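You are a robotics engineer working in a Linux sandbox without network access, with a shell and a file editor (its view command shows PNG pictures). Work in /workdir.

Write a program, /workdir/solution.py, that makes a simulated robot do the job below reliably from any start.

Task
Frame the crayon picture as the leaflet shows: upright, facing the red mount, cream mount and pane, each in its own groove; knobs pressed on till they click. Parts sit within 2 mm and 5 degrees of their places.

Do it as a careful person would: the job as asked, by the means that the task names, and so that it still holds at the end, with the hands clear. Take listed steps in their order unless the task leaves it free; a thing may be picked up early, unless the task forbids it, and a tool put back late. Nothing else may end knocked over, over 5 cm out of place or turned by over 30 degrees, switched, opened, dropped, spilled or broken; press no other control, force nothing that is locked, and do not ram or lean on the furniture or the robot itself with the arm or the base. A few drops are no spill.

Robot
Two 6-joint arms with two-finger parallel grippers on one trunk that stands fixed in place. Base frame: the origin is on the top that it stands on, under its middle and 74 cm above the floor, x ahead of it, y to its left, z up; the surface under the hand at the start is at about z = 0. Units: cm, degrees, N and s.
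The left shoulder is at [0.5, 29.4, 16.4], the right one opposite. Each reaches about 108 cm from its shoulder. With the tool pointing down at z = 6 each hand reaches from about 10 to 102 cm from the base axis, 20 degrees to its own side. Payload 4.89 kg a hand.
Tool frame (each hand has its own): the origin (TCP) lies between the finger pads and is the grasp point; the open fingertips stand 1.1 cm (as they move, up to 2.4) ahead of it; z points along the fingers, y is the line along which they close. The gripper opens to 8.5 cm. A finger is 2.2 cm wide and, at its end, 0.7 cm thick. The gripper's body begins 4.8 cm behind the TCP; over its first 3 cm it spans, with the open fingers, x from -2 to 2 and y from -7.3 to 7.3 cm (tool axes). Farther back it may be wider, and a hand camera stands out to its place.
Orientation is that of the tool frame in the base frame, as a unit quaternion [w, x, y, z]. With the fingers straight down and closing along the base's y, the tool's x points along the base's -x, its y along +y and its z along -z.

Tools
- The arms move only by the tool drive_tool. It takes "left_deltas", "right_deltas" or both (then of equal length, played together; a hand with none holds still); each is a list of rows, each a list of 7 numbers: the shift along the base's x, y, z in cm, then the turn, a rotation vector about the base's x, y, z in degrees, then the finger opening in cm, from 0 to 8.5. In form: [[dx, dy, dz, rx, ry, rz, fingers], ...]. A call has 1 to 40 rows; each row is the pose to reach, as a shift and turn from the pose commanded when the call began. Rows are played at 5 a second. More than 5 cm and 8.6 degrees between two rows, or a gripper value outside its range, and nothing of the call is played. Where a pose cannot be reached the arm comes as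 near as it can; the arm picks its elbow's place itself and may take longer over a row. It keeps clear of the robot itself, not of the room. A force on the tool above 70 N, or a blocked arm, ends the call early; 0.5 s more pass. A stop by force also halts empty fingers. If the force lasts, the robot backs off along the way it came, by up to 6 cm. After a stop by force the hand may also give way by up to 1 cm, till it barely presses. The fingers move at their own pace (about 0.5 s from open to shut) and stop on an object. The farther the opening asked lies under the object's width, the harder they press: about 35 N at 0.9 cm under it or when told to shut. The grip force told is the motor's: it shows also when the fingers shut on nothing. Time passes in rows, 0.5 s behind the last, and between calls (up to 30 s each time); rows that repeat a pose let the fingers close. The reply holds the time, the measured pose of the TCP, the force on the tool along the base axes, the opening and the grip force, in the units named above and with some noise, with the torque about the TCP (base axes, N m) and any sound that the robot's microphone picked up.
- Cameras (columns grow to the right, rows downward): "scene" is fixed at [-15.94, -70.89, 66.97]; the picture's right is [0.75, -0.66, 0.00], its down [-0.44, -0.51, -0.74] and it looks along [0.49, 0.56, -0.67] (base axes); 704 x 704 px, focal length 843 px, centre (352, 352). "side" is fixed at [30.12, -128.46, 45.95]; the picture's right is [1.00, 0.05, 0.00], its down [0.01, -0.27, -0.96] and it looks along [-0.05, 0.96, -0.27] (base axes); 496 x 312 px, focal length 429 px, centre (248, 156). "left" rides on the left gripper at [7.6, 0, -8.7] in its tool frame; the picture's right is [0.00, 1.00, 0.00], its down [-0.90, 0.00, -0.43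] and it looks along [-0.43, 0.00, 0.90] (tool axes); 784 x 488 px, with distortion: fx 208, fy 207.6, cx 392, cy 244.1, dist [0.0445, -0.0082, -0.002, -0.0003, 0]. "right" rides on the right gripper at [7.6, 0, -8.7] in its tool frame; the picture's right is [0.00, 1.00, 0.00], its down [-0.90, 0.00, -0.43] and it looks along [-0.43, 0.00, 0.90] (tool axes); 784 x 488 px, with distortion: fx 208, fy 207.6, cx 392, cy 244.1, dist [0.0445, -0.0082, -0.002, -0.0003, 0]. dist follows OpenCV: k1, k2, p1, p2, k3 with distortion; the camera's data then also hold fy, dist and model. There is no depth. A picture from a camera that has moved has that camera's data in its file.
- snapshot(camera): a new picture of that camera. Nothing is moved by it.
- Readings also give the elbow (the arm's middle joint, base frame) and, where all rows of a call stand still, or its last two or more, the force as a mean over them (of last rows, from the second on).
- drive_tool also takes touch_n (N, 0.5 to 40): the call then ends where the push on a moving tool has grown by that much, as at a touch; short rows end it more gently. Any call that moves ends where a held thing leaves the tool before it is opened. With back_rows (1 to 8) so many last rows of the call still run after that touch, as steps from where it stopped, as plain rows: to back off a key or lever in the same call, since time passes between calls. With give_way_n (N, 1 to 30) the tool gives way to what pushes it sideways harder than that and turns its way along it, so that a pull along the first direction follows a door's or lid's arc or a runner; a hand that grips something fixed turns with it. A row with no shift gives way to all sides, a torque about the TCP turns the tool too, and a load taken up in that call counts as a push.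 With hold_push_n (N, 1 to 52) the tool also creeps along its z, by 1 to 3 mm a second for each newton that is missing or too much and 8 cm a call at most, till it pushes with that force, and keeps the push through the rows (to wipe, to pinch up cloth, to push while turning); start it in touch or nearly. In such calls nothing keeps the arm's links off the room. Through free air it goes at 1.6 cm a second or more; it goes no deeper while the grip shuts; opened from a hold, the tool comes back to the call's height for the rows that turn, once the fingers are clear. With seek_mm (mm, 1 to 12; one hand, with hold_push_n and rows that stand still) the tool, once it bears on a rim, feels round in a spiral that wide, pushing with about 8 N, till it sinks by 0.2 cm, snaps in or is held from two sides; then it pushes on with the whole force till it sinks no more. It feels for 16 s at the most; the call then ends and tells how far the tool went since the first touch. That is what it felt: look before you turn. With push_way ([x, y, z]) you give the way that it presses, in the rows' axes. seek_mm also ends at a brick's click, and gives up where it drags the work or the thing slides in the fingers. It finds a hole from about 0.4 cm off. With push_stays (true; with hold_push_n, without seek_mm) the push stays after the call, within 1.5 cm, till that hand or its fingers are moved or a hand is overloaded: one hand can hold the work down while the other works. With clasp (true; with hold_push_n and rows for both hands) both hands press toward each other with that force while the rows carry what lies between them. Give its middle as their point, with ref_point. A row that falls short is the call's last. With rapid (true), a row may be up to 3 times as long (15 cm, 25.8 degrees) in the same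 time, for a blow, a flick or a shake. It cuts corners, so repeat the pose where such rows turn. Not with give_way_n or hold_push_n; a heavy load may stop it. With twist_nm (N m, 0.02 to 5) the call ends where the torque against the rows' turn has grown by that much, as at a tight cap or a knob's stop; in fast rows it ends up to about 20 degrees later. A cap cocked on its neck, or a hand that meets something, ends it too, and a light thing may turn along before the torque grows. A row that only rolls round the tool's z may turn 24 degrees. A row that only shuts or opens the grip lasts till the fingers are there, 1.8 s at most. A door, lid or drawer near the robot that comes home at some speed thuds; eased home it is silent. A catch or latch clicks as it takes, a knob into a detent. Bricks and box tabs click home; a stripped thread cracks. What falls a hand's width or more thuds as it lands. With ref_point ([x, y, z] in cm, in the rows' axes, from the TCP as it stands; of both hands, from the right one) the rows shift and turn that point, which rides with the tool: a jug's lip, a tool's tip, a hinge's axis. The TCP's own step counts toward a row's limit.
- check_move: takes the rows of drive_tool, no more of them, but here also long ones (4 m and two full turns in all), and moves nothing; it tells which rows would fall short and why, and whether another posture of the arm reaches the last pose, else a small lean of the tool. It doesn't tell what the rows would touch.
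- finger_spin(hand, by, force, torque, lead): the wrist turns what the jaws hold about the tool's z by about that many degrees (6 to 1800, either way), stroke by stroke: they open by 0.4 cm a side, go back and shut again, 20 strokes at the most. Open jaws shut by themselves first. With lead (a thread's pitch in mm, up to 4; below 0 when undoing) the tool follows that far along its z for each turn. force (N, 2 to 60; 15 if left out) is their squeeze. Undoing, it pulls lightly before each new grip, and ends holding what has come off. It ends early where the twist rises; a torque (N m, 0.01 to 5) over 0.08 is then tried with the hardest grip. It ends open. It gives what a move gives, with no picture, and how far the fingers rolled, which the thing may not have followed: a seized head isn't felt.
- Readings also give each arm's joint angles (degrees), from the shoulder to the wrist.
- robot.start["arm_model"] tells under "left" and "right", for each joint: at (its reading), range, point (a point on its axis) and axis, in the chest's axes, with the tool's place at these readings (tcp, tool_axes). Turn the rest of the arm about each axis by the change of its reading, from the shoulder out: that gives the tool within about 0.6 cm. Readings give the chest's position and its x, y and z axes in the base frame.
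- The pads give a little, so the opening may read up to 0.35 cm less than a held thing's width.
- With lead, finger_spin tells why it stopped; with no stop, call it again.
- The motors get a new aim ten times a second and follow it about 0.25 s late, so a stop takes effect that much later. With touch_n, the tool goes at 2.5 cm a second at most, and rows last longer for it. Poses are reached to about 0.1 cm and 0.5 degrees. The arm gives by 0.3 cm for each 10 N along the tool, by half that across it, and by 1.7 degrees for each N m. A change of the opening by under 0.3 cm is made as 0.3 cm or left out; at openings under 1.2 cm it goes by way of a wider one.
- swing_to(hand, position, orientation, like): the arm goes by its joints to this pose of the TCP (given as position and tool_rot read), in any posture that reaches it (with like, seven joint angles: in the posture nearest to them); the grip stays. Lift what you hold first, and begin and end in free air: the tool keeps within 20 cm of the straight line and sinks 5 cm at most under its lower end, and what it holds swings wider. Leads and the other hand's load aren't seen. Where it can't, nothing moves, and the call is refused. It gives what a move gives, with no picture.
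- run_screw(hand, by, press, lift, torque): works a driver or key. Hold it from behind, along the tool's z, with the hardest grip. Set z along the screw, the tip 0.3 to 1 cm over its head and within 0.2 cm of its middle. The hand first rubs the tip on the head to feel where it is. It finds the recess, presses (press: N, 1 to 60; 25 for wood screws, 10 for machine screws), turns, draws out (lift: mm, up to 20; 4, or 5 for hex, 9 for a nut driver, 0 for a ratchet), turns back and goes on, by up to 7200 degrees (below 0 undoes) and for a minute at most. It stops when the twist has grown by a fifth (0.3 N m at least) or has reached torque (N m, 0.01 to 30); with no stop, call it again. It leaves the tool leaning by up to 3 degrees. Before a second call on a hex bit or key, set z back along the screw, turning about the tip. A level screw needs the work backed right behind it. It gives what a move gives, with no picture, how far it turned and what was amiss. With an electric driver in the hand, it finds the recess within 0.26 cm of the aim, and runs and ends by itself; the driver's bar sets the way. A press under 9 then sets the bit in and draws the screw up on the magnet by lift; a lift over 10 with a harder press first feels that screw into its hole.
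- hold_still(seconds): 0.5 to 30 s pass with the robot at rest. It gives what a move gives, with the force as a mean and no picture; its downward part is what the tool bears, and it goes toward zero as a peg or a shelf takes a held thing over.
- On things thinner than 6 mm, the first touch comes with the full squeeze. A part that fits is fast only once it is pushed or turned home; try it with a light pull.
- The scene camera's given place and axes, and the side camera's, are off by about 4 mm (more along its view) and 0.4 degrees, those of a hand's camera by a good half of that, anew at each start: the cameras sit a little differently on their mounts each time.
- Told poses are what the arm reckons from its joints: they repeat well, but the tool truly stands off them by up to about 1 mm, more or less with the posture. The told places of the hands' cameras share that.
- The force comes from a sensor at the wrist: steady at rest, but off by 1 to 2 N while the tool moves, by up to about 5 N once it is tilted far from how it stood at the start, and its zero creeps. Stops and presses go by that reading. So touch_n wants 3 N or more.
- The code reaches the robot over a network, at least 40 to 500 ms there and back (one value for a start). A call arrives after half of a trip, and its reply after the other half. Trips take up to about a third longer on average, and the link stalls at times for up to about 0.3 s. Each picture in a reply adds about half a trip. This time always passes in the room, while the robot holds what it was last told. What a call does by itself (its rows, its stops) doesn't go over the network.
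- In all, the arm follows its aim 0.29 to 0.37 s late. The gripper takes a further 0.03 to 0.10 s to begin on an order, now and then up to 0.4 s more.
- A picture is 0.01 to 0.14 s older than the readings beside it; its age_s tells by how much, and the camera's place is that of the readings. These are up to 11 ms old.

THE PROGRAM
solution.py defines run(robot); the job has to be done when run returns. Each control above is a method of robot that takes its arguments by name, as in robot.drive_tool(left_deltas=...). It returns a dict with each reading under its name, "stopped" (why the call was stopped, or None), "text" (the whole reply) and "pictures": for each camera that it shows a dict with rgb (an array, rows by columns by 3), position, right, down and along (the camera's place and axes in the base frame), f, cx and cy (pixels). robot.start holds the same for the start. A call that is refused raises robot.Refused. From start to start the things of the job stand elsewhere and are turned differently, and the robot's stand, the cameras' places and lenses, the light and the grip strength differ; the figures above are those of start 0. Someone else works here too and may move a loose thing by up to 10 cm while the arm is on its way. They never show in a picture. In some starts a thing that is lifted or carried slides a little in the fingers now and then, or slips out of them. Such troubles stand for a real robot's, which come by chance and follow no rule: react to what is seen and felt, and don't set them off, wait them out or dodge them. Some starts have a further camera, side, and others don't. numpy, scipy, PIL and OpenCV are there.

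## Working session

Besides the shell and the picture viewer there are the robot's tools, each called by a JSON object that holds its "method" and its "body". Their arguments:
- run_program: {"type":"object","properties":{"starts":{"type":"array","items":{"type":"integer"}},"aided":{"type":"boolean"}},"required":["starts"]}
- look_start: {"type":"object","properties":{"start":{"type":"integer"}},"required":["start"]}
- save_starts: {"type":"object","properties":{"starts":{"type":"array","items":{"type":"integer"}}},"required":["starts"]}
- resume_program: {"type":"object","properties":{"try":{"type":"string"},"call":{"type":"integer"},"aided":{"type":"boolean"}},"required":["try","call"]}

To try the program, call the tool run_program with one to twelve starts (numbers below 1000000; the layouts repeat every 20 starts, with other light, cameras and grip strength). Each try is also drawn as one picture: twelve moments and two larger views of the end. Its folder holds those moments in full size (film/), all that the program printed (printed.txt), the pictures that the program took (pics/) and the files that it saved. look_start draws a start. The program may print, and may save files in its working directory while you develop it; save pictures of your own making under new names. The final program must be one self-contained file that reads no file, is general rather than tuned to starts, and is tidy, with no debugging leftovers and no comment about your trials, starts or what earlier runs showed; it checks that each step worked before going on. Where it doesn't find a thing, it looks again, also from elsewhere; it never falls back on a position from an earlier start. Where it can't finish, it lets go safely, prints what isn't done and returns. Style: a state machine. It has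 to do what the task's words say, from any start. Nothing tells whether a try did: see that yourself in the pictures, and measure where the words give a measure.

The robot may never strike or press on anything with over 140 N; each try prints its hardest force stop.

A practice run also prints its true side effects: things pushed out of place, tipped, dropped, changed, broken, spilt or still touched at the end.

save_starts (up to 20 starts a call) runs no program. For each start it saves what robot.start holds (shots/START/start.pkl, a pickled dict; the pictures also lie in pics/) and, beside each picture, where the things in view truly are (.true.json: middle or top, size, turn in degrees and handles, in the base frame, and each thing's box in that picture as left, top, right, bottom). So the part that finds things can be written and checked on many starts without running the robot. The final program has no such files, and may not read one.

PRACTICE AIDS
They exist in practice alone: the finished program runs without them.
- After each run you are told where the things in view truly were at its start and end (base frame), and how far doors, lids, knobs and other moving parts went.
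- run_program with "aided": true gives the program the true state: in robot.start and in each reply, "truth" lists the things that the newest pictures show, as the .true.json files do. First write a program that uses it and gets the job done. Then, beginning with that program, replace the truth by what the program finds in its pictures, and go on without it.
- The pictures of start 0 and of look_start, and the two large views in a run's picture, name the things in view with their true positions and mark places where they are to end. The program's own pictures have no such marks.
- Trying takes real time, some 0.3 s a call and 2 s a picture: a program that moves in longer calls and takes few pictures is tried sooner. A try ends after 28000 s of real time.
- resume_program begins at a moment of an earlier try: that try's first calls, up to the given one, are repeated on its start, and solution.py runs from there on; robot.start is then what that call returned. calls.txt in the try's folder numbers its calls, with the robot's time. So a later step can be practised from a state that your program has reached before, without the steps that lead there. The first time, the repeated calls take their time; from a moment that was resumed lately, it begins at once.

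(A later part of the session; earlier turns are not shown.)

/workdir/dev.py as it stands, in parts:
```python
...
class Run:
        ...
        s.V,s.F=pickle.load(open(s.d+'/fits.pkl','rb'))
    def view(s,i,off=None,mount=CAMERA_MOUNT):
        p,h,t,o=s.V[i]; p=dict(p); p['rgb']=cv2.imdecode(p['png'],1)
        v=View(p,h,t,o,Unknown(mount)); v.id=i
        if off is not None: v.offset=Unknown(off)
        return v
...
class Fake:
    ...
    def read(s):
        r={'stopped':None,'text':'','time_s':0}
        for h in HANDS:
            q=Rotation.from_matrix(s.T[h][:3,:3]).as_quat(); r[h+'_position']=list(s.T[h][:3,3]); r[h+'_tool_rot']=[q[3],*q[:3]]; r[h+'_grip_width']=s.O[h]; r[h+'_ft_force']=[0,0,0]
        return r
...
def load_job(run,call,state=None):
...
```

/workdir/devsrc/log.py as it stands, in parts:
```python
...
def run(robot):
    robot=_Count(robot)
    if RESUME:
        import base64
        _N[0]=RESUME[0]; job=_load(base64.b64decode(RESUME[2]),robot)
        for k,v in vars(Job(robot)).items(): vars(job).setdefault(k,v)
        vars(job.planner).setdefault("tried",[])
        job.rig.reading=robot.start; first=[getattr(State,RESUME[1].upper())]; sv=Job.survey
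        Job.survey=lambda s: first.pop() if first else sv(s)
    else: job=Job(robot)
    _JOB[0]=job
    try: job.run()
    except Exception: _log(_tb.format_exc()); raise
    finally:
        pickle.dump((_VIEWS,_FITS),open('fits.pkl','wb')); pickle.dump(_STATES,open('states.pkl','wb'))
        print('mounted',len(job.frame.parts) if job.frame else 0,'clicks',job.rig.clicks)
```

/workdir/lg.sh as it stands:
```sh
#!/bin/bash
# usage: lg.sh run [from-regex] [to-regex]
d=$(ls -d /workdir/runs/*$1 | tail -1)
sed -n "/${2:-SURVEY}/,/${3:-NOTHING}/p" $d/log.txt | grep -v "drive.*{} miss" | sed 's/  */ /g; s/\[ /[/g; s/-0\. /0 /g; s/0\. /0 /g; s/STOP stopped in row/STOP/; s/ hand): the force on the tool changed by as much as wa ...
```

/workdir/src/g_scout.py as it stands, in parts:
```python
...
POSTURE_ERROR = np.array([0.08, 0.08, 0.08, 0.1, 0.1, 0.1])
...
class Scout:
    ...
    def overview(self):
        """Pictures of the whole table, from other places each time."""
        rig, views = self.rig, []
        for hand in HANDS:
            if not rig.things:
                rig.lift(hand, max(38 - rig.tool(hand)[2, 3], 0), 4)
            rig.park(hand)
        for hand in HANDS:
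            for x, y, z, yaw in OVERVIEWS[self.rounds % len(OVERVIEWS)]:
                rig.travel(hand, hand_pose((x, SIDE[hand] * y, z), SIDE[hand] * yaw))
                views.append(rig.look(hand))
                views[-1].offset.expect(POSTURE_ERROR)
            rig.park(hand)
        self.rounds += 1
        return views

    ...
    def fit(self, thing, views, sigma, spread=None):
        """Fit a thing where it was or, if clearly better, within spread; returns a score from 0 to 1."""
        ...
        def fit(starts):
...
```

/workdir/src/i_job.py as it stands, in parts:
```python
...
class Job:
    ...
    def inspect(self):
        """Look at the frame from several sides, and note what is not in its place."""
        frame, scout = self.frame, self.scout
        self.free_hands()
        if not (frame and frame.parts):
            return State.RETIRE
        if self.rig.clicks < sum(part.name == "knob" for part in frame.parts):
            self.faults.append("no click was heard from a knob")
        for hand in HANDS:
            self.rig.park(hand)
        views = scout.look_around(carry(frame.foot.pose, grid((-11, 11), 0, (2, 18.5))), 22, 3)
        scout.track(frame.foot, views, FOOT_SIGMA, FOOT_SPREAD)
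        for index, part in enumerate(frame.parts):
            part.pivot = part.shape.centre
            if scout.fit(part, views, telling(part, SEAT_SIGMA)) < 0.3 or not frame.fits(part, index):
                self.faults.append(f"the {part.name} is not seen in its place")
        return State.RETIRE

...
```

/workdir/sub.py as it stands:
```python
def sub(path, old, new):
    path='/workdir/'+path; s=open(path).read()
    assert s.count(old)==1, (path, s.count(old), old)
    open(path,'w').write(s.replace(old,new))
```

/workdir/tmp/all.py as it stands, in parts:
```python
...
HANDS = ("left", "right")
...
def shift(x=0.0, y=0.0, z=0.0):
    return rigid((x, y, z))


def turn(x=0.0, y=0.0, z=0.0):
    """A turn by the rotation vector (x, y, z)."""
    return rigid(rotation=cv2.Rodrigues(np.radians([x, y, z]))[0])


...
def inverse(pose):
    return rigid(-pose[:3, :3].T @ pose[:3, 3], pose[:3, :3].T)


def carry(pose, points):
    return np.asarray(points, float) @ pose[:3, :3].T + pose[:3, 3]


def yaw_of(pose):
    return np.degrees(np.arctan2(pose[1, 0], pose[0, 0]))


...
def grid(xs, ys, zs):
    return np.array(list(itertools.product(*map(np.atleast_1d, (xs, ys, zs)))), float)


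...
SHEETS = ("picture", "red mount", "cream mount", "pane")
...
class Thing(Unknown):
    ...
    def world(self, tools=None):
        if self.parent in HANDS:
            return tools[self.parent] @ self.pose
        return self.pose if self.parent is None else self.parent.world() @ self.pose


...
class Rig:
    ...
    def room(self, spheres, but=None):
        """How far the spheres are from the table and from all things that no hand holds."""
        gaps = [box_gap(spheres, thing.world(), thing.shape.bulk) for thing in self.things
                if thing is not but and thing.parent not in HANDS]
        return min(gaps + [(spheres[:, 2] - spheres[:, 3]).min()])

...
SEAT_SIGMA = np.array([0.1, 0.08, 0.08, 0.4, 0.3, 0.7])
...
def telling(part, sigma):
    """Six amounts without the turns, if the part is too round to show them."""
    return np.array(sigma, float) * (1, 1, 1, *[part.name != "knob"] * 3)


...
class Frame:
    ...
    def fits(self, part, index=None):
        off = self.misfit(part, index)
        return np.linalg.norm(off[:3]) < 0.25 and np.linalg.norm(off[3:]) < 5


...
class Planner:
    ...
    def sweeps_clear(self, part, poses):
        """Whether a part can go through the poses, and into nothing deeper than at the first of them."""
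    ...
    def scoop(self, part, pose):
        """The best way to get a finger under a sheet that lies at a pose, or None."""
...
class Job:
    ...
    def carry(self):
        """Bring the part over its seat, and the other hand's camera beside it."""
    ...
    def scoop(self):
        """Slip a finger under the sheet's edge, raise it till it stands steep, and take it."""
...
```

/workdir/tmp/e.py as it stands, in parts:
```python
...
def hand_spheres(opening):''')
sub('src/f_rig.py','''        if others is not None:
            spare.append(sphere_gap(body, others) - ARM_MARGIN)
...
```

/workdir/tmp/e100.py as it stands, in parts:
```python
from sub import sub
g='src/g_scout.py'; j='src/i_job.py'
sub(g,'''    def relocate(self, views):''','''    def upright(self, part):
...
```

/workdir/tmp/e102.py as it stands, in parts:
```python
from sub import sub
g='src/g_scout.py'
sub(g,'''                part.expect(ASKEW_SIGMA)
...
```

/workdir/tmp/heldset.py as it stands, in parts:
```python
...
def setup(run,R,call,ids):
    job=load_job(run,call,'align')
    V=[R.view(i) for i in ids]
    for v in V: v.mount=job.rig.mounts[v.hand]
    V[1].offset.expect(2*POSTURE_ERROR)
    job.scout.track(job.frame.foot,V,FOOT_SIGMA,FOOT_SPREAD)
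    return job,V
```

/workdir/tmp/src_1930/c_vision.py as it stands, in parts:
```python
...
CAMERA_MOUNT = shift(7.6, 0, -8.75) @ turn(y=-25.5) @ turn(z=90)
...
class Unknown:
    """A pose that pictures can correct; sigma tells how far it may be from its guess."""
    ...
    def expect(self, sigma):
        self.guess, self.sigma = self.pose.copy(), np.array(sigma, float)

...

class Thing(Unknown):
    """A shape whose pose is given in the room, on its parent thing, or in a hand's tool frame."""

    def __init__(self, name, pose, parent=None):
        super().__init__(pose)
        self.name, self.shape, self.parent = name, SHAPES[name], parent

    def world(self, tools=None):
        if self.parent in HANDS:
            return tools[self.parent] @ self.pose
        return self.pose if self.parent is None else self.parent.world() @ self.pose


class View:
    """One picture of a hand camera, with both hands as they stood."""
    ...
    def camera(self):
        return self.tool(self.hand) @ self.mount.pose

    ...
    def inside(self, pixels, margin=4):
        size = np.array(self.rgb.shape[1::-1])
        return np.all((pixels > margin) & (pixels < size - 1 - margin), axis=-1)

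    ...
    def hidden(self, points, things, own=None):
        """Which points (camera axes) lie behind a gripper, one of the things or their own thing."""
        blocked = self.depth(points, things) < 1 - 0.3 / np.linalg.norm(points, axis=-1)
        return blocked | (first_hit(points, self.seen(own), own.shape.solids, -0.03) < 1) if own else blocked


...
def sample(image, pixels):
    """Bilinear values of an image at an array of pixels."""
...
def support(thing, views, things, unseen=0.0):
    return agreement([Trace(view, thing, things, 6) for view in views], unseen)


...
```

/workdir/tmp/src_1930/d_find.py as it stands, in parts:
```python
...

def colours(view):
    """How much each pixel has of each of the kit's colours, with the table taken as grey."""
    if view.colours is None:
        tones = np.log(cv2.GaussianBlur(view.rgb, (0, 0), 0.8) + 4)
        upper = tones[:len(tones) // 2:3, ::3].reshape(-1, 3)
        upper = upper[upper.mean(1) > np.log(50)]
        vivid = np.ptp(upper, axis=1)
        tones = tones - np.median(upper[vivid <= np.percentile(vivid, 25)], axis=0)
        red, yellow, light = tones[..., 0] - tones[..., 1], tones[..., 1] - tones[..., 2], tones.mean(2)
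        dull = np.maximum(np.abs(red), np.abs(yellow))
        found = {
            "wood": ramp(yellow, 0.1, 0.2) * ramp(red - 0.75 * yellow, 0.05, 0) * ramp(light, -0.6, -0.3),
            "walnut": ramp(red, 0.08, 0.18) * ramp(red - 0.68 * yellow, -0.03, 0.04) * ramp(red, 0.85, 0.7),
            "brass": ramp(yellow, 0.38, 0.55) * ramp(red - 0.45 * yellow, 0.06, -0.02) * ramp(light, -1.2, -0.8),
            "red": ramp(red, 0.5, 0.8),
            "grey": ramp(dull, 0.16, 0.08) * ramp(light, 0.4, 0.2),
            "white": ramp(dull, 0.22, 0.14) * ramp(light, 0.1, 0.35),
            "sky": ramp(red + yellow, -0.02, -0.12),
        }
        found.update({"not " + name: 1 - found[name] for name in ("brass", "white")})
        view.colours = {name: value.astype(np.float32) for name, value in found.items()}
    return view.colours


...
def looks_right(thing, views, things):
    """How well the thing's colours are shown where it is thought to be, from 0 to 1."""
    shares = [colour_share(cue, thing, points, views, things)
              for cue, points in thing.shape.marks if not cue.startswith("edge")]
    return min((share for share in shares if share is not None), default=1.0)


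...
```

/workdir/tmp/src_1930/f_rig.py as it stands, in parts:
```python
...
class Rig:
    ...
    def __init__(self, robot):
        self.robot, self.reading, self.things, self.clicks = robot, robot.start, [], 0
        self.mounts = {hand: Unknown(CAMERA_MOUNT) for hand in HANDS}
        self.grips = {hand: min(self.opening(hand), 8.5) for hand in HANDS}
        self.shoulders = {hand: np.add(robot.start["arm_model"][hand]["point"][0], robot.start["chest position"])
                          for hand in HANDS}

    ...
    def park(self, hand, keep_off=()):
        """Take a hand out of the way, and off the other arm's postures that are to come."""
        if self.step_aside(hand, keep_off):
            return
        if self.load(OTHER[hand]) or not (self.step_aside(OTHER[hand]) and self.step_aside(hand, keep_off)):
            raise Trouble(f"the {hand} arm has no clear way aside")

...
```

```bash
cd /workdir && cat > tmp/e103.py <<'EOF'
from sub import sub
c='src/c_vision.py'; d='src/d_find.py'; f='src/f_rig.py'; g='src/g_scout.py'
sub(c,'''class Thing(Unknown):''','''class Mount(Unknown):
    """How a camera sits on its hand, and the tone in which it shows the bare table."""

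    def __init__(self):
        super().__init__(CAMERA_MOUNT)
        self.grey = None


class Thing(Unknown):''')
sub(d,'''def colours(view):
    """How much each pixel has of each of the kit's colours, with the table taken as grey."""
    if view.colours is None:
        tones = np.log(cv2.GaussianBlur(view.rgb, (0, 0), 0.8) + 4)
        upper = tones[:len(tones) // 2:3, ::3].reshape(-1, 3)
        upper = upper[upper.mean(1) > np.log(50)]
        vivid = np.ptp(upper, axis=1)
        tones = tones - np.median(upper[vivid <= np.percentile(vivid, 25)], axis=0)
''','''def log_tones(view):
    return np.log(cv2.GaussianBlur(view.rgb, (0, 0), 0.8) + 4)


def table_tones(view):
    """The tones that a picture has in places all over the table."""
    points = carry(inverse(view.camera()), grid(np.arange(12, 56), np.arange(-55, 56), 0))
    pixels = view.pixels(points)
    return sample(log_tones(view), pixels)[view.inside(pixels) & ~view.hidden(points, [])]


def of_hue(tones, tone, tolerance):
    return tones[np.ptp(tones - tone, axis=1) < tolerance]


def balance(views):
    """Take the commonest hue in one camera's pictures of the whole table for that of the bare table."""
    tones = np.vstack([table_tones(view) for view in views])
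    tones = tones[tones.mean(1) > np.percentile(tones.mean(1), 20)]
    views[0].mount.grey = np.median(max((of_hue(tones, tone, 0.04) for tone in tones[::20]), key=len), axis=0)


def colours(view):
    """How much each pixel has of each of the kit's colours, with the bare table taken as grey."""
    if view.colours is None:
        bare = of_hue(table_tones(view), view.mount.grey, 0.05)
        tones = log_tones(view) - np.median(np.vstack([bare] + 30 * [view.mount.grey]), axis=0)
''')
sub(f,"{hand: Unknown(CAMERA_MOUNT) for hand in HANDS}","{hand: Mount() for hand in HANDS}")
sub(g,'''                views[-1].offset.expect(POSTURE_ERROR)
            rig.park(hand)
''','''                views[-1].offset.expect(POSTURE_ERROR)
            balance(views[-2:])
            rig.park(hand)
''')
# dev tools
sub('dev.py',"v=View(p,h,t,o,Unknown(mount)); v.id=i","m=Mount(); m.pose=mount; m.expect(np.zeros(6)); m.grey=s.grey(h) if grey else None; v=View(p,h,t,o,m); v.id=i")
sub('dev.py',"    def view(s,i,off=None,mount=CAMERA_MOUNT):","""    def grey(s,h):
        G=vars(s).setdefault('G',{})
        if h not in G:
            V=[s.view(i,grey=False) for i in [i for i,v in enumerate(s.V) if v[1]==h][:2]]; balance(V); G[h]=V[0].mount.grey
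        return G[h]
    def view(s,i,off=None,mount=CAMERA_MOUNT,grey=True):""")
sub('tmp/heldset.py',"for v in V: v.mount=job.rig.mounts[v.hand]","for v in V: job.rig.mounts[v.hand].grey=v.mount.grey; v.mount=job.rig.mounts[v.hand]")
sub('devsrc/log.py','''        vars(job.planner).setdefault("tried",[])
''','''        vars(job.planner).setdefault("tried",[])
        for m in job.rig.mounts.values(): vars(m).setdefault("grey",np.array([4.82,4.86,4.87]))
''')
EOF
./py tmp/e103.py; cat > tmp/cast2.py <<'EOF'
from dev import *
import sys,collections
_g={}; exec(open('/workdir/tmp/src_1930/d_find.py').read(),globals().copy() and _g.update(globals()) or _g)
def f(t): return np.array([t[0]-t[1],t[1]-t[2],t.mean()]).round(2)
for run in sys.argv[1:]:
    R=Run(run); L=open(R.d+'/log.txt').read()
    out=collections.defaultdict(list)
    for k,name in re.findall(r'fit#(\d+) (foot|board|post|rail|knob|leaflet) ',L):
        V,T,F=R.fit(int(k))
        if len(V)>3 or support(F[0],V,T)<0.65: continue
        new=looks_right(F[0],V,T)
        for v in V: v.colours=None
        out[name].append((_g['looks_right'](F[0],V,T),new))
    print(run[-3:],f(R.grey('left')),f(R.grey('right')),' '.join('%s %s'%(n,np.r_[np.min(a,0),np.median(a,0)].round(2)) for n,a in out.items()),flush=True)
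EOF
time ./py tmp/cast2.py 039_start300 039_start301 039_start302 039_start304 039_start305 039_start306 039_start307 038_start206 034_start132 | sed 's/  */ /g'
```

```text
300 [-0.02 0.01 4.78] [-0.04 -0. 4.9 ] board [0.82 0.83 1. 1. ] post [0.44 0.5 0.83 0.87] foot [0.92 0.9 1. 1. ] rail [0.94 0.95 1. 1. ] knob [0.51 0.59 0.86 0.87]
301 [-0.03 -0.02 4.96] [-0.02 -0.03 4.85] board [0.73 0.75 1. 1. ] post [0.42 0.5 0.86 0.95] foot [0.98 0.96 1. 1. ] rail [0.87 0.9 0.98 0.99] knob [0.8 0.75 0.9 0.89]
302 [-0.06 -0.01 5.11] [-0.04 -0.01 5.1 ] board [0.71 0.72 1. 1. ] post [0.74 0.81 1. 1. ] foot [1. 0.97 1. 1. ] rail [0.97 1. 1. 1. ] knob [0.54 0.76 0.86 0.88]
304 [0.04 0.04 5.11] [-0.06 -0.03 5.02] board [0.73 0.74 0.98 1. ] post [0.82 0.82 1. 1. ] foot [0.99 0.98 1. 1. ]
305 [-0.17 -0.08 5.02] [-0.01 -0. 4.96] board [0.02 0.74 0.93 1. ] post [1. 1. 1. 1.] foot [0.13 0.96 0.87 1. ] rail [0.92 0.98 0.99 1. ] knob [0.55 0.6 0.91 0.9 ]
306 [0.01 0.03 4.94] [-0.03 0.04 4.99] board [0.8 0.81 1. 1. ] post [0.75 0.75 1. 1. ] foot [0.99 0.98 1. 1. ] rail [0.96 0.96 0.98 0.98] knob [0.74 0.79 0.91 0.91]
307 [0.02 0.01 4.84] [-0.07 -0.04 4.91] board [0.76 0.76 1. 1. ] post [0.8 0.79 0.98 1. ] foot [0.94 0.92 1. 1. ] rail [0.85 0.86 0.96 0.96] knob [0.63 0.61 0.85 0.85]
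206 [-0.08 -0.05 4.96] [-0.04 -0.01 4.99] board [0.73 0.81 1. 1. ] post [0.85 0.85 0.99 1. ] foot [0.69 0.96 1. 1. ]
132 [-0.05 -0.03 5.02] [-0.04 0.01 5.04] board [0.66 0.7 1. 1. ] post [0.88 0.93 1. 1. ] foot [0.92 0.91 1. 1. ] rail [0.98 1. 1. 1. ] knob [0.83 0.8 0.89 0.9 ]
real	3m2.625s
user	2m56.186s
sys	0m6.484s
```

```bash
cd /workdir && for r in runs/039* runs/037_start200 runs/038_start206 runs/034*; do echo -n "$(basename $r) "; sed -n '/== INSPECT/,$p' $r/log.txt | grep "fit#" | sed 's/.*fit#[0-9]* \([a-z]*\).*\] \([0-9.]*\) moved.*/\1 \2/' | tr '\n' ' '; echo; done
```

```text
039_start300 foot 0.76 post 0.79 post 0.77 picture 0.93 red 0.61 cream 0.74 pane 0.83 rail 0.68 knob 0.80 knob 0.73 
039_start301 foot 0.81 post 0.76 post 0.80 picture 0.92 red 0.28 cream 0.76 pane 0.89 rail 0.78 knob 0.73 knob 0.83 
039_start302 foot 0.85 post 0.74 post 0.75 picture 0.94 red 0.44 cream 0.74 pane 0.77 rail 0.79 knob 0.80 knob 0.81 
039_start303 foot 0.07 
039_start304 foot 0.82 post 0.86 post 0.79 picture 0.91 red 0.84 
039_start305 foot 0.81 post 0.78 post 0.72 picture 0.94 red 0.46 cream 0.54 pane 0.77 rail 0.71 knob 0.83 knob 0.78 
039_start306 foot 0.88 post 0.83 post 0.79 picture 0.94 red 0.50 cream 0.83 pane 0.92 rail 0.79 knob 0.82 knob 0.85 
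039_start307 foot 0.81 post 0.72 post 0.76 picture 0.93 red 0.38 cream 0.81 pane 0.91 rail 0.73 knob 0.70 knob 0.78 
037_start200 foot 0.82 post 0.76 post 0.67 picture 0.94 red 0.41 cream 0.75 pane 0.82 rail 0.72 knob 0.81 knob 0.79 
038_start206 foot 0.82 post 0.85 post 0.82 picture 0.87 red 0.56 cream 0.81 
034_start132 foot 0.87 post 0.69 post 0.63 picture 0.93 red 0.48 cream 0.79 pane 0.84 rail 0.77 knob 0.81 knob 0.81 
034_start134 foot 0.82 post 0.72 post 0.78 picture 0.94 red 0.41 cream 0.76 pane 0.84 rail 0.78 knob 0.84 knob 0.77 
```

```bash
cd /workdir && cat > tmp/e104.py <<'EOF'
from sub import sub
sub('src/i_job.py','''            part.pivot = part.shape.centre
            if scout.fit(part, views, telling(part, SEAT_SIGMA)) < 0.3 or not frame.fits(part, index):
''','''            part.pivot, least = part.shape.centre, 0.15 if part.name in SHEETS else 0.35  # sheets hide each other
            if scout.fit(part, views, telling(part, SEAT_SIGMA)) < least or not frame.fits(part, index):
''')
EOF
./py tmp/e104.py; cat sm.sh; python3 build.py log
```

```text
#!/bin/bash
# summary of troubles and recoveries
for r in "$@"; do echo "#### $r"; d=$(ls -d /workdir/runs/*$r | tail -1)
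grep -E "INDUCED|TROUBLE|FOUND|== (SET_DOWN|HAND_OVER|SLIDE|SCOOP|PRY|EXAMINE|UNLOAD|PRESS rail)|direct False|Traceback|Error" $d/log.txt | sed 's/  */ /g; s/\[ /[/g; s/-0\. /0 /g; s/ 0\. / 0 /g' | cut -c1-${W:-200}; done
2590 lines
```

{"method": "run_program", "body": {"starts": [303,304,308,309,310,311,312,313]}}

```text
start 303: the program ran to its end; ended at 2395 s after 620 calls; force stops 0; side effects: none; picture: runs/046_start303/film.png
truly, at the start (base frame, cm): slate frame foot middle [34.8, 0.0, 1.3], turned -92.0 degrees; grooved frame post middle [40.7, -37.6, 8.8], turned -82.0 degrees; grooved frame post middle [41.7, -45.0, 8.8], turned -82.0 degrees; frame top rail middle [33.8, -31.4, 3.3], turned 8.0 degrees; mounted crayon picture middle [28.4, 33.1, 6.7], turned -109.0 degrees; red window mount middle [40.2, 29.0, 6.6], turned -109.0 degrees; cream window mount middle [22.6, 35.1, 6.6], turned -109.0 degrees; acrylic pane middle [34.2, 31.1, 6.6], turned -109.0 degrees; brass frame knob middle [28.8, -39.2, 2.7], turned -82.0 degrees; brass frame knob middle [29.8, -46.6, 2.7], turned -82.0 degrees; frame parts board middle [34.9, -39.4, 1.6], turned -82.0 degrees; picture frame leaflet middle [62.5, -2.5, 13.3], turned -90.0 degrees; sheet board middle [32.2, 31.8, 0.9], turned -109.0 degrees
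truly, at the end (base frame, cm): slate frame foot middle [34.8, 0.0, 1.3], turned -92.0 degrees; grooved frame post middle [35.0, 9.0, 9.4], turned -92.0 degrees; grooved frame post middle [34.5, -9.0, 9.4], turned 88.0 degrees; frame top rail middle [33.8, -31.4, 3.3], turned 8.0 degrees; mounted crayon picture middle [35.8, -0.1, 8.7], turned -92.0 degrees; red window mount middle [35.1, 0.0, 8.7], turned -92.0 degrees; cream window mount middle [26.9, 29.6, 1.9], turned -109.0 degrees; acrylic pane middle [34.3, 31.0, 6.6], turned -109.0 degrees; brass frame knob middle [28.8, -39.2, 2.7], turned -82.0 degrees; brass frame knob middle [29.8, -46.6, 2.7], turned -82.0 degrees; frame parts board middle [34.9, -39.4, 1.6], turned -82.0 degrees; sheet board middle [32.2, 31.8, 0.9], turned -109.0 degrees
carry: the right arm did not arrive (stopped in row 9 (right hand): the held thing left the tool; the commanded pose is now the measured one)
carry: the left arm did not arrive (stopped in row 7 (left hand): the held thing left the tool; the commanded pose is now the measured one)
plan: there is no clear grasp for the cream mount
plan: there is no clear grasp for the cream mount
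plan: there is no clear grasp for the cream mount
plan: there is no clear grasp for the cream mount
plan: there is no clear grasp for the cream mount
plan: there is no clear grasp for the cream mount
plan: there is no clear grasp for the cream mount
plan: there is no clear grasp for the cream mount
plan: there is no clear grasp for the cream mount
plan: there is no clear grasp for the cream mount
plan: there is no clear grasp for the cream mount
plan: there is no clear grasp for the cream mount
plan: there is no clear grasp for the cream mount
Not done: the cream mount is not put in; the pane is not put in; the rail is not put in; the knob is not put in; the knob is not put in
mounted 4 clicks 0

start 304: the program ran to its end; ended at 879 s after 328 calls; force stops 0; side effects: none; picture: runs/046_start304/film.png
truly, at the start (base frame, cm): slate frame foot middle [30.7, 11.5, 1.3], turned 87.0 degrees; grooved frame post middle [42.8, -28.5, 8.8], turned -81.0 degrees; grooved frame post middle [43.9, -35.9, 8.8], turned -81.0 degrees; frame top rail middle [35.8, -22.5, 3.3], turned 9.0 degrees; mounted crayon picture middle [29.1, 42.3, 6.7], turned -77.0 degrees; red window mount middle [41.3, 45.0, 6.6], turned -77.0 degrees; cream window mount middle [23.1, 41.0, 6.6], turned -77.0 degrees; acrylic pane middle [35.2, 43.7, 6.6], turned -77.0 degrees; brass frame knob middle [30.9, -30.3, 2.7], turned -81.0 degrees; brass frame knob middle [32.1, -37.8, 2.7], turned -81.0 degrees; picture frame leaflet middle [62.5, 7.4, 13.3], turned -92.0 degrees; sheet board middle [33.1, 43.2, 0.9], turned -77.0 degrees; frame parts board middle [37.0, -30.4, 1.6], turned -81.0 degrees
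truly, at the end (base frame, cm): slate frame foot middle [30.7, 11.5, 1.3], turned 87.0 degrees; grooved frame post middle [31.2, 20.5, 9.4], turned -93.0 degrees; grooved frame post middle [30.2, 2.6, 9.4], turned 87.0 degrees; frame top rail middle [30.6, 11.5, 15.7], turned 87.0 degrees; mounted crayon picture middle [31.7, 11.5, 8.7], turned -93.0 degrees; red window mount middle [31.0, 11.6, 8.7], turned -93.0 degrees; cream window mount middle [30.3, 11.6, 8.7], turned -93.0 degrees; acrylic pane middle [29.6, 11.6, 8.7], turned -93.0 degrees; brass frame knob middle [31.2, 20.8, 17.3], turned -3.0 degrees; brass frame knob middle [30.2, 2.3, 17.3], turned -33.0 degrees; frame parts board middle [37.0, -30.4, 1.6], turned -81.0 degrees; sheet board middle [33.1, 43.2, 0.9], turned -78.0 degrees; picture frame leaflet middle [62.5, 7.4, 13.3], turned -92.0 degrees
The picture is framed.
mounted 9 clicks 2

start 308: the program ran to its end; ended at 786 s after 314 calls; force stops 0; side effects: none; picture: runs/046_start308/film.png
truly, at the start (base frame, cm): slate frame foot middle [31.2, 6.7, 1.3], turned 45.0 degrees; grooved frame post middle [34.5, -22.3, 8.8], turned -85.0 degrees; grooved frame post middle [35.2, -29.8, 8.8], turned -85.0 degrees; frame top rail middle [27.9, -16.0, 3.3], turned 5.0 degrees; mounted crayon picture middle [25.3, 38.3, 6.7], turned -95.0 degrees; red window mount middle [37.8, 37.3, 6.6], turned -95.0 degrees; cream window mount middle [19.2, 38.7, 6.6], turned -95.0 degrees; acrylic pane middle [31.5, 37.8, 6.6], turned -95.0 degrees; brass frame knob middle [22.6, -23.5, 2.7], turned -85.0 degrees; brass frame knob middle [23.3, -31.0, 2.7], turned -85.0 degrees; picture frame leaflet middle [57.5,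 -5.2, 13.3], turned -91.0 degrees; sheet board middle [29.4, 37.9, 0.9], turned -95.0 degrees; frame parts board middle [28.6, -23.9, 1.6], turned -85.0 degrees
truly, at the end (base frame, cm): slate frame foot middle [31.2, 6.7, 1.3], turned 45.0 degrees; grooved frame post middle [37.7, 13.0, 9.4], turned -135.0 degrees; grooved frame post middle [24.9, 0.3, 9.4], turned 45.0 degrees; frame top rail middle [31.3, 6.6, 15.7], turned 45.0 degrees; mounted crayon picture middle [32.0, 5.9, 8.7], turned -135.0 degrees; red window mount middle [31.5, 6.4, 8.7], turned -135.0 degrees; cream window mount middle [31.0, 6.9, 8.7], turned -135.0 degrees; acrylic pane middle [30.6, 7.4, 8.7], turned -135.0 degrees; brass frame knob middle [37.9, 13.2, 17.3], turned -15.0 degrees; brass frame knob middle [24.6, 0.1, 17.3], turned -105.0 degrees; sheet board middle [29.4, 37.9, 0.9], turned -95.0 degrees; picture frame leaflet middle [57.5, -5.2, 13.3], turned -91.0 degrees; frame parts board middle [28.6, -23.9, 1.6], turned -85.0 degrees
The picture is framed.
mounted 9 clicks 2

start 309: the program ran to its end; ended at 760 s after 344 calls; force stops 0; side effects: none; picture: runs/046_start309/film.png
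truly, at the start (base frame, cm): slate frame foot middle [32.3, -8.6, 1.3], turned -174.0 degrees; grooved frame post middle [41.6, -44.1, 8.8], turned -92.0 degrees; grooved frame post middle [41.4, -51.6, 8.8], turned -92.0 degrees; frame top rail middle [35.9, -36.9, 3.3], turned -2.0 degrees; mounted crayon picture middle [28.4, 18.7, 6.7], turned -98.0 degrees; red window mount middle [40.8, 17.0, 6.6], turned -98.0 degrees; cream window mount middle [22.4, 19.5, 6.6], turned -98.0 degrees; acrylic pane middle [34.6, 17.8, 6.6], turned -98.0 degrees; brass frame knob middle [29.6, -43.7, 2.7], turned -92.0 degrees; brass frame knob middle [29.4, -51.2, 2.7], turned -92.0 degrees; picture frame leaflet middle [61.8, -4.9, 13.3], turned -88.0 degrees; frame parts board middle [35.6, -44.9, 1.6], turned -92.0 degrees; sheet board middle [32.5, 18.1, 0.9], turned -98.0 degrees
truly, at the end (base frame, cm): slate frame foot middle [32.3, -8.6, 1.3], turned -174.0 degrees; grooved frame post middle [41.3, -7.7, 9.4], turned -174.0 degrees; grooved frame post middle [23.3, -9.6, 9.4], turned 6.0 degrees; frame top rail middle [32.3, -8.6, 15.7], turned 6.0 degrees; mounted crayon picture middle [32.4, -9.6, 8.7], turned -174.0 degrees; red window mount middle [32.4, -9.0, 8.7], turned -174.0 degrees; cream window mount middle [32.3, -8.3, 8.7], turned -174.0 degrees; acrylic pane middle [32.2, -7.6, 8.7], turned -174.0 degrees; brass frame knob middle [23.0, -9.6, 17.3], turned -54.0 degrees; brass frame knob middle [41.6, -7.6, 17.3], turned 6.0 degrees; frame parts board middle [35.6, -44.9, 1.6], turned -92.0 degrees; sheet board middle [32.5, 18.1, 0.9], turned -98.0 degrees; picture frame leaflet middle [61.8, -4.9, 13.3], turned -88.0 degrees
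align: the post is not where it was
The picture is framed.
mounted 9 clicks 2

start 310: the program ran to its end; ended at 728 s after 326 calls; force stops 0; side effects: none; picture: runs/046_start310/film.png
truly, at the start (base frame, cm): slate frame foot middle [33.1, -2.3, 1.3], turned 146.0 degrees; grooved frame post middle [39.1, -31.8, 8.8], turned -90.0 degrees; grooved frame post middle [39.1, -39.3, 8.8], turned -90.0 degrees; frame top rail middle [33.2, -24.8, 3.3], turned 0.0 degrees; mounted crayon picture middle [29.7, 29.9, 6.7], turned -94.0 degrees; red window mount middle [42.1, 29.0, 6.6], turned -94.0 degrees; cream window mount middle [23.6, 30.3, 6.6], turned -94.0 degrees; acrylic pane middle [35.9, 29.5, 6.6], turned -94.0 degrees; brass frame knob middle [27.1, -31.7, 2.7], turned -90.0 degrees; brass frame knob middle [27.1, -39.2, 2.7], turned -90.0 degrees; picture frame leaflet middle [61.7, -8.2, 13.3], turned -94.0 degrees; frame parts board middle [33.1, -32.8, 1.6], turned -90.0 degrees; sheet board middle [33.8, 29.6, 0.9], turned -94.0 degrees
truly, at the end (base frame, cm): slate frame foot middle [33.1, -2.3, 1.3], turned 146.0 degrees; grooved frame post middle [40.5, -7.2, 9.4], turned 146.0 degrees; grooved frame post middle [25.6, 2.8, 9.4], turned -34.0 degrees; frame top rail middle [33.1, -2.2, 15.7], turned -33.0 degrees; mounted crayon picture middle [33.6, -1.4, 8.7], turned -34.0 degrees; red window mount middle [33.3, -1.9, 8.7], turned -34.0 degrees; cream window mount middle [32.9, -2.5, 8.7], turned -34.0 degrees; acrylic pane middle [32.5, -3.1, 8.7], turned -34.0 degrees; brass frame knob middle [25.3, 2.9, 17.3], turned -64.0 degrees; brass frame knob middle [40.8, -7.4, 17.3], turned -94.0 degrees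; sheet board middle [33.8, 29.6, 0.9], turned -94.0 degrees; frame parts board middle [33.1, -32.8, 1.6], turned -90.0 degrees; picture frame leaflet middle [61.7, -8.2, 13.3], turned -94.0 degrees
The picture is framed.
mounted 9 clicks 2

start 311: the program ran to its end; ended at 704 s after 311 calls; force stops 0; side effects: none; picture: runs/046_start311/film.png
truly, at the start (base frame, cm): slate frame foot middle [32.1, -8.2, 1.3], turned -20.0 degrees; grooved frame post middle [40.0, -36.6, 8.8], turned -87.0 degrees; grooved frame post middle [40.4, -44.0, 8.8], turned -87.0 degrees; frame top rail middle [33.6, -29.9, 3.3], turned 3.0 degrees; mounted crayon picture middle [28.5, 30.8, 6.7], turned -76.0 degrees; red window mount middle [40.6, 33.8, 6.6], turned -76.0 degrees; cream window mount middle [22.6, 29.2, 6.6], turned -76.0 degrees; acrylic pane middle [34.5, 32.3, 6.6], turned -76.0 degrees; brass frame knob middle [28.0, -37.3, 2.7], turned -87.0 degrees; brass frame knob middle [28.4, -44.8, 2.7], turned -87.0 degrees; picture frame leaflet middle [61.6, -1.0, 13.3], turned -89.0 degrees; frame parts board middle [34.0, -37.9, 1.6], turned -87.0 degrees
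truly, at the end (base frame, cm): slate frame foot middle [32.1, -8.2, 1.3], turned -20.0 degrees; grooved frame post middle [40.6, -11.3, 9.4], turned 160.0 degrees; grooved frame post middle [23.6, -5.1, 9.4], turned -21.0 degrees; frame top rail middle [32.1, -8.2, 15.7], turned -20.0 degrees; mounted crayon picture middle [32.5, -7.3, 8.7], turned -20.0 degrees; red window mount middle [32.3, -7.9, 8.7], turned -20.0 degrees; cream window mount middle [32.0, -8.5, 8.7], turned -20.0 degrees; acrylic pane middle [31.7, -9.2, 8.7], turned -20.0 degrees; brass frame knob middle [23.3, -5.0, 17.3], turned -80.0 degrees; brass frame knob middle [40.9, -11.4, 17.3], turned -80.0 degrees; frame parts board middle [34.1, -37.9, 1.6], turned -87.0 degrees; sheet board middle [32.5, 31.8, 0.9], turned -76.0 degrees
The picture is framed.
mounted 9 clicks 2

start 312: the program ran to its end; ended at 748 s after 324 calls; force stops 0; side effects: none; picture: runs/046_start312/film.png
truly, at the start (base frame, cm): slate frame foot middle [31.5, 8.0, 1.3], turned 67.0 degrees; grooved frame post middle [44.4, -28.7, 8.8], turned -86.0 degrees; grooved frame post middle [44.9, -36.2, 8.8], turned -86.0 degrees; frame top rail middle [38.0, -22.1, 3.3], turned 4.0 degrees; mounted crayon picture middle [28.2, 40.3, 6.7], turned -90.0 degrees; red window mount middle [40.7, 40.2, 6.6], turned -90.0 degrees; cream window mount middle [22.1, 40.3, 6.6], turned -90.0 degrees; acrylic pane middle [34.4, 40.2, 6.6], turned -90.0 degrees; brass frame knob middle [32.5, -29.5, 2.7], turned -86.0 degrees; brass frame knob middle [32.9, -37.0, 2.7], turned -86.0 degrees; picture frame leaflet middle [61.4, 9.0, 13.3], turned -88.0 degrees; frame parts board middle [38.5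, -30.1, 1.6], turned -86.0 degrees; sheet board middle [32.3, 40.2, 0.9], turned -90.0 degrees
truly, at the end (base frame, cm): slate frame foot middle [31.5, 8.0, 1.3], turned 67.0 degrees; grooved frame post middle [35.0, 16.3, 9.4], turned -113.0 degrees; grooved frame post middle [28.0, -0.3, 9.4], turned 67.0 degrees; frame top rail middle [31.5, 7.9, 15.7], turned 67.0 degrees; mounted crayon picture middle [32.5, 7.6, 8.7], turned -113.0 degrees; red window mount middle [31.9, 7.9, 8.7], turned -113.0 degrees; cream window mount middle [31.2, 8.2, 8.7], turned -113.0 degrees; acrylic pane middle [30.6, 8.4, 8.7], turned -113.0 degrees; brass frame knob middle [27.9, -0.6, 17.3], turned -23.0 degrees; brass frame knob middle [35.2, 16.5, 17.3], turned 7.0 degrees; frame parts board middle [38.5, -30.1, 1.6], turned -86.0 degrees; sheet board middle [32.3, 40.2, 0.9], turned -90.0 degrees; picture frame leaflet middle [61.4, 9.0, 13.3], turned -88.0 degrees
The picture is framed.
mounted 9 clicks 2

start 313: the program ran to its end; ended at 680 s after 326 calls; force stops 0; side effects: none; picture: runs/046_start313/film.png
truly, at the start (base frame, cm): slate frame foot middle [39.4, 10.5, 1.3], turned 102.0 degrees; grooved frame post middle [39.2, -19.9, 8.8], turned -76.0 degrees; grooved frame post middle [41.0, -27.2, 8.8], turned -76.0 degrees; frame top rail middle [31.6, -14.6, 3.3], turned 14.0 degrees; mounted crayon picture middle [32.0, 44.3, 6.7], turned -86.0 degrees; red window mount middle [44.5, 45.2, 6.6], turned -86.0 degrees; cream window mount middle [25.9, 43.9, 6.6], turned -86.0 degrees; acrylic pane middle [38.2, 44.8, 6.6], turned -86.0 degrees; brass frame knob middle [27.6, -22.9, 2.7], turned -76.0 degrees; brass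 frame knob middle [29.4, -30.2, 2.7], turned -76.0 degrees; picture frame leaflet middle [62.5, 7.5, 13.3], turned -90.0 degrees; sheet board middle [36.1, 44.6, 0.9], turned -86.0 degrees; frame parts board middle [33.6, -22.4, 1.6], turned -76.0 degrees
truly, at the end (base frame, cm): slate frame foot middle [39.4, 10.5, 1.3], turned 102.0 degrees; grooved frame post middle [37.6, 19.2, 9.4], turned -78.0 degrees; grooved frame post middle [41.3, 1.7, 9.4], turned 102.0 degrees; frame top rail middle [39.5, 10.5, 15.7], turned 102.0 degrees; mounted crayon picture middle [40.4, 10.7, 8.7], turned -78.0 degrees; red window mount middle [39.8, 10.6, 8.7], turned -78.0 degrees; cream window mount middle [39.1, 10.4, 8.7], turned -78.0 degrees; acrylic pane middle [38.4, 10.3, 8.7], turned -78.0 degrees; brass frame knob middle [37.6, 19.5, 17.3], turned -19.0 degrees; brass frame knob middle [41.3, 1.4, 17.3], turned -48.0 degrees; sheet board middle [36.1, 44.6, 0.9], turned -86.0 degrees; frame parts board middle [33.6, -22.4, 1.6], turned -76.0 degrees; picture frame leaflet middle [62.5, 7.5, 13.3], turned -90.0 degrees
The picture is framed.
mounted 9 clicks 2
```

```bash
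cd /workdir; ./sm.sh 046_start303 046_start309 | head -24; W=150 ./lg.sh 046_start303 "APPROACH cream" "SEARCH" | head -30; ls runs/046_start303/film
```

```text
#### 046_start303
 122.7 !! TROUBLE the right arm did not arrive (stopped in row 9 (right hand): the held thing left the tool; the commanded pose is now the measured one)
 229.5 FOUND post [41.74 -45.1 7.5 ] z axis [0 0 1.] y axis [0.99 0.14 0 ] []
 553.7 !! TROUBLE the left arm did not arrive (stopped in row 7 (left hand): the held thing left the tool; the commanded pose is now the measured one)
 674.4 FOUND cream mount [26.95 29.53 1.89] z axis [0.94 -0.33 0 ] y axis [0 0 1.] []
 674.4 !! TROUBLE there is no clear grasp for the cream mount
 816.9 FOUND cream mount [26.89 29.52 1.9 ] z axis [0.94 -0.33 0.01] y axis [-0.01 0 1. ] []
 816.9 !! TROUBLE there is no clear grasp for the cream mount
 958.2 FOUND cream mount [26.94 29.57 1.87] z axis [0.94 -0.33 0.01] y axis [-0.01 0 1. ] []
 958.2 !! TROUBLE there is no clear grasp for the cream mount
1084.2 FOUND cream mount [26.94 29.54 1.87] z axis [0.94 -0.33 0 ] y axis [0 0 1.] []
1084.2 !! TROUBLE there is no clear grasp for the cream mount
1226.2 FOUND cream mount [26.89 29.56 1.89] z axis [0.94 -0.33 0.01] y axis [-0.01 0 1. ] []
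1226.2 !! TROUBLE there is no clear grasp for the cream mount
1390.6 FOUND cream mount [26.96 29.52 1.91] z axis [0.94 -0.33 0 ] y axis [0. 0 -1.] []
1390.6 !! TROUBLE there is no clear grasp for the cream mount
1523.0 FOUND cream mount [26.9 29.54 1.88] z axis [0.94 -0.33 0.01] y axis [-0.01 0 1. ] []
1523.0 !! TROUBLE there is no clear grasp for the cream mount
1662.1 FOUND cream mount [26.91 29.55 1.92] z axis [0.94 -0.33 0.01] y axis [0.01 0 -1. ] []
1662.1 !! TROUBLE there is no clear grasp for the cream mount
1808.9 FOUND cream mount [26.95 29.52 1.89] z axis [0.94 -0.33 0 ] y axis [0 0 1.] []
1808.9 !! TROUBLE there is no clear grasp for the cream mount
1925.6 FOUND cream mount [26.9 29.53 1.9 ] z axis [0.94 -0.33 0.01] y axis [0.01 0 -1. ] []
1925.6 !! TROUBLE there is no clear grasp for the cream mount
 524.3 == APPROACH cream mount left call 196 cpu 102
 533.2 fit#407 board [59] 0.89 moved [0.04 0.05 0 0 0 0.1 ]
 533.2 fit#410 cream mount [59] 0.78 moved [0.04 0.04 0 0.44 0 -0.03]
 539.0 drive left {'touch_n': 5} miss [0.07 0.04 -0.04 -0.03 0.49 0.16] F [-1.5 0.5 0.2] open 2.60 
 539.0 == GRASP cream mount left call 202 cpu 102
 540.8 rest [-1.8 0.5 0.3]
 547.2 drive left {'touch_n': 15} rel [34.77 13.05 -0.13 0.54 0.17 -17.71] F [-1.8 0.9 0 ] open 0.16 
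 548.5 rest [-1.8 1. -0.2]
 551.0 drive left {'touch_n': 15} rel [34.75 13.05 2.89 0.54 0.17 -17.71] F [-1.3 1.1 0 ] open 0.16 
 551.0 == CARRY cream mount left call 208 cpu 103
 553.7 drive left {} rel [23.7 7.75 9.82 0.05 0.39 -11.81] F [-1.5 0.8 0.1] open 0.00 STOP 7 (left hand): the held thing left the tool; the commanded 
 553.7 !! TROUBLE the left arm did not arrive (stopped in row 7 (left hand): the held thing left the tool; the commanded pose is now the measured one)
 553.7 == RECOVER cream mount left call 209 cpu 103
 555.5 drive left {} rel [23.68 7.78 9.81 0.13 0.47 -11.8 ] F [-1.8 1. -0.1] open 0.00 
 560.2 drive left {'touch_n': 15} miss [0.02 -0.03 -0.01 0 0 0 ] F [-1.5 0.9 0 ] open 1.59 
 564.2 drive left {'touch_n': 15} miss [-0.01 -0.01 0.04 0 0 0 ] F [-1.4 0.5 0.3] open 1.59 
 564.2 == SEARCH cream mount left call 213 cpu 103
00_0s.png
01_58s.png
02_102s.png
03_174s.png
04_332s.png
05_524s.png
06_750s.png
07_1072s.png
08_1367s.png
09_1698s.png
10_1992s.png
11_2395s.png
```

View /workdir/runs/046_start303/film.png

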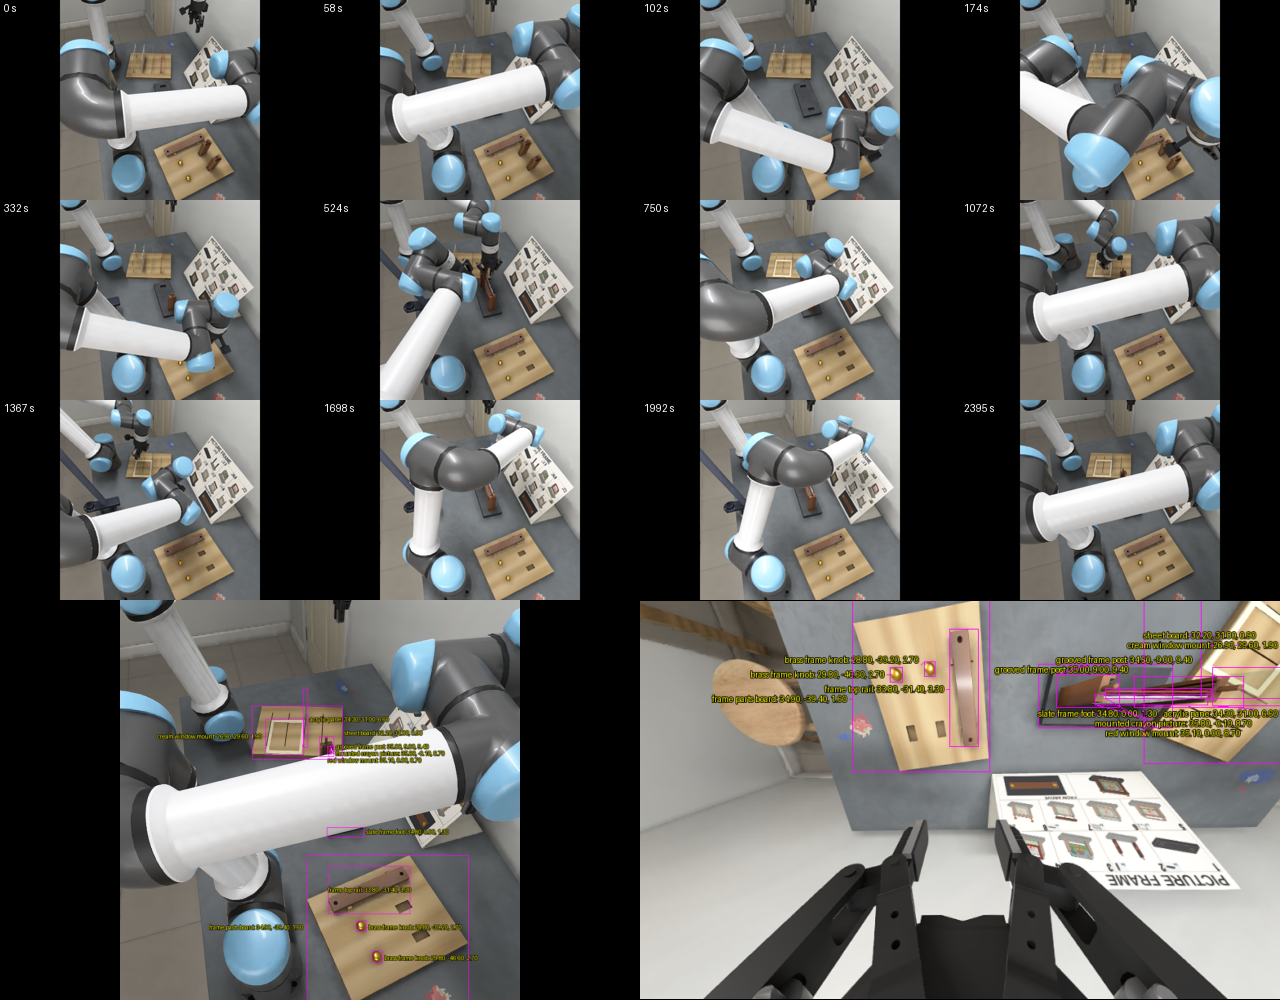

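```bash
cd /workdir && grep -n "== PLAN" runs/046_start303/log.txt | sed -n '7,9p'; cat > tmp/why2.py <<'EOF'
from dev import *
import sys,time
job=load_job(sys.argv[1],int(sys.argv[2]),'plan'); P=job.planner; part=job.part; rig=job.rig
print([(t.name,t.world()[:2,3].round(1),round(yaw_of(t.world()))) for t in rig.things])
pose=part.world(); centre=pose@part.shape.centre; print(pose)
def borne(point, inset):
    sphere = np.array([[*point[:2], centre[2, 3] - 0.5, 0]])
    return all(rig.room(sphere + (x, y, 0, 0), part) < 0 for x, y, _ in grid(*[(-inset, inset)] * 2, 0))
for b in range(0,360,15):
    row=''
    for d in np.arange(1.5,16,1.5):
        way=carry(turn(z=b),(d,0,0)); moves = [shift(*way * share) for share in np.linspace(0, 1, int(d / 2) + 2)]
        row+='b' if not borne(centre[:3,3]+way,1.5) else 'w' if not P.sweeps_clear(part,[m@pose for m in moves]) else 'S' if P.scoop(part,moves[-1]@pose) else '.'
    print(b,row,flush=True)
EOF
n=$(grep "== PLAN cream" runs/046_start303/log.txt | head -1 | sed 's/.*call \([0-9]*\).*/\1/'); echo $n; time ./py tmp/why2.py 046_start303 $n
```

```text
316: 674.4 == PLAN cream mount left call 240 cpu 157
349: 816.9 == PLAN cream mount left call 272 cpu 259
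382: 958.2 == PLAN cream mount left call 304 cpu 348
240
[('foot', array([34.6, -0.1]), 88), ('leaflet', array([53. , -2.6]), 0), ('board', array([ 34.9, -39.4]), -82), ('board', array([32.3, 31.6]), -109), ('post', array([34.9,  8.9]), -92), ('post', array([34.4, -9.1]), 88), ('rail', array([ 33.8, -31.5]), 8), ('knob', array([ 28.8, -39.2]), -82), ('knob', array([ 29.8, -46.7]), -82), ('cream mount', array([21.2, 31.5]), 71), ('picture', array([35.6, -0.1]), 88), ('pane', array([34.1, 31.1]), 71), ('red mount', array([35. , -0.1]), 88)]
[[ 0.329 -0.004  0.944 21.243]
 [ 0.944  0.003 -0.329 31.518]
 [-0.002  1.     0.005  1.867]
 [ 0.     0.     0.     1.   ]]
0 wwwwwwwwww
15 wwwwwwwwww
30 wwwwwwwwww
45 wwwwwwwwww
60 wwwwwwwwwb
75 .....SSSSb
90 .....SSSSS
105 .........S
120 .......bbb
135 ......bbbb
150 .....bbbbb
165 .....bbbbb
180 .SSSSSbbbb
195 SSSSSSSbbb
210 SSSSSSbbbb
225 SSSSSbbbbb
240 SSSSbbbbbb
255 SSwwbbbbbb
270 wwwwbbbbbb
285 wwwwwbbbbb
300 wwwwwwbbbb
315 wwwwwwwwww
330 wwwwwwwwww
345 wwwwwwwwww
real	0m23.778s
user	0m23.783s
sys	0m0.136s
```

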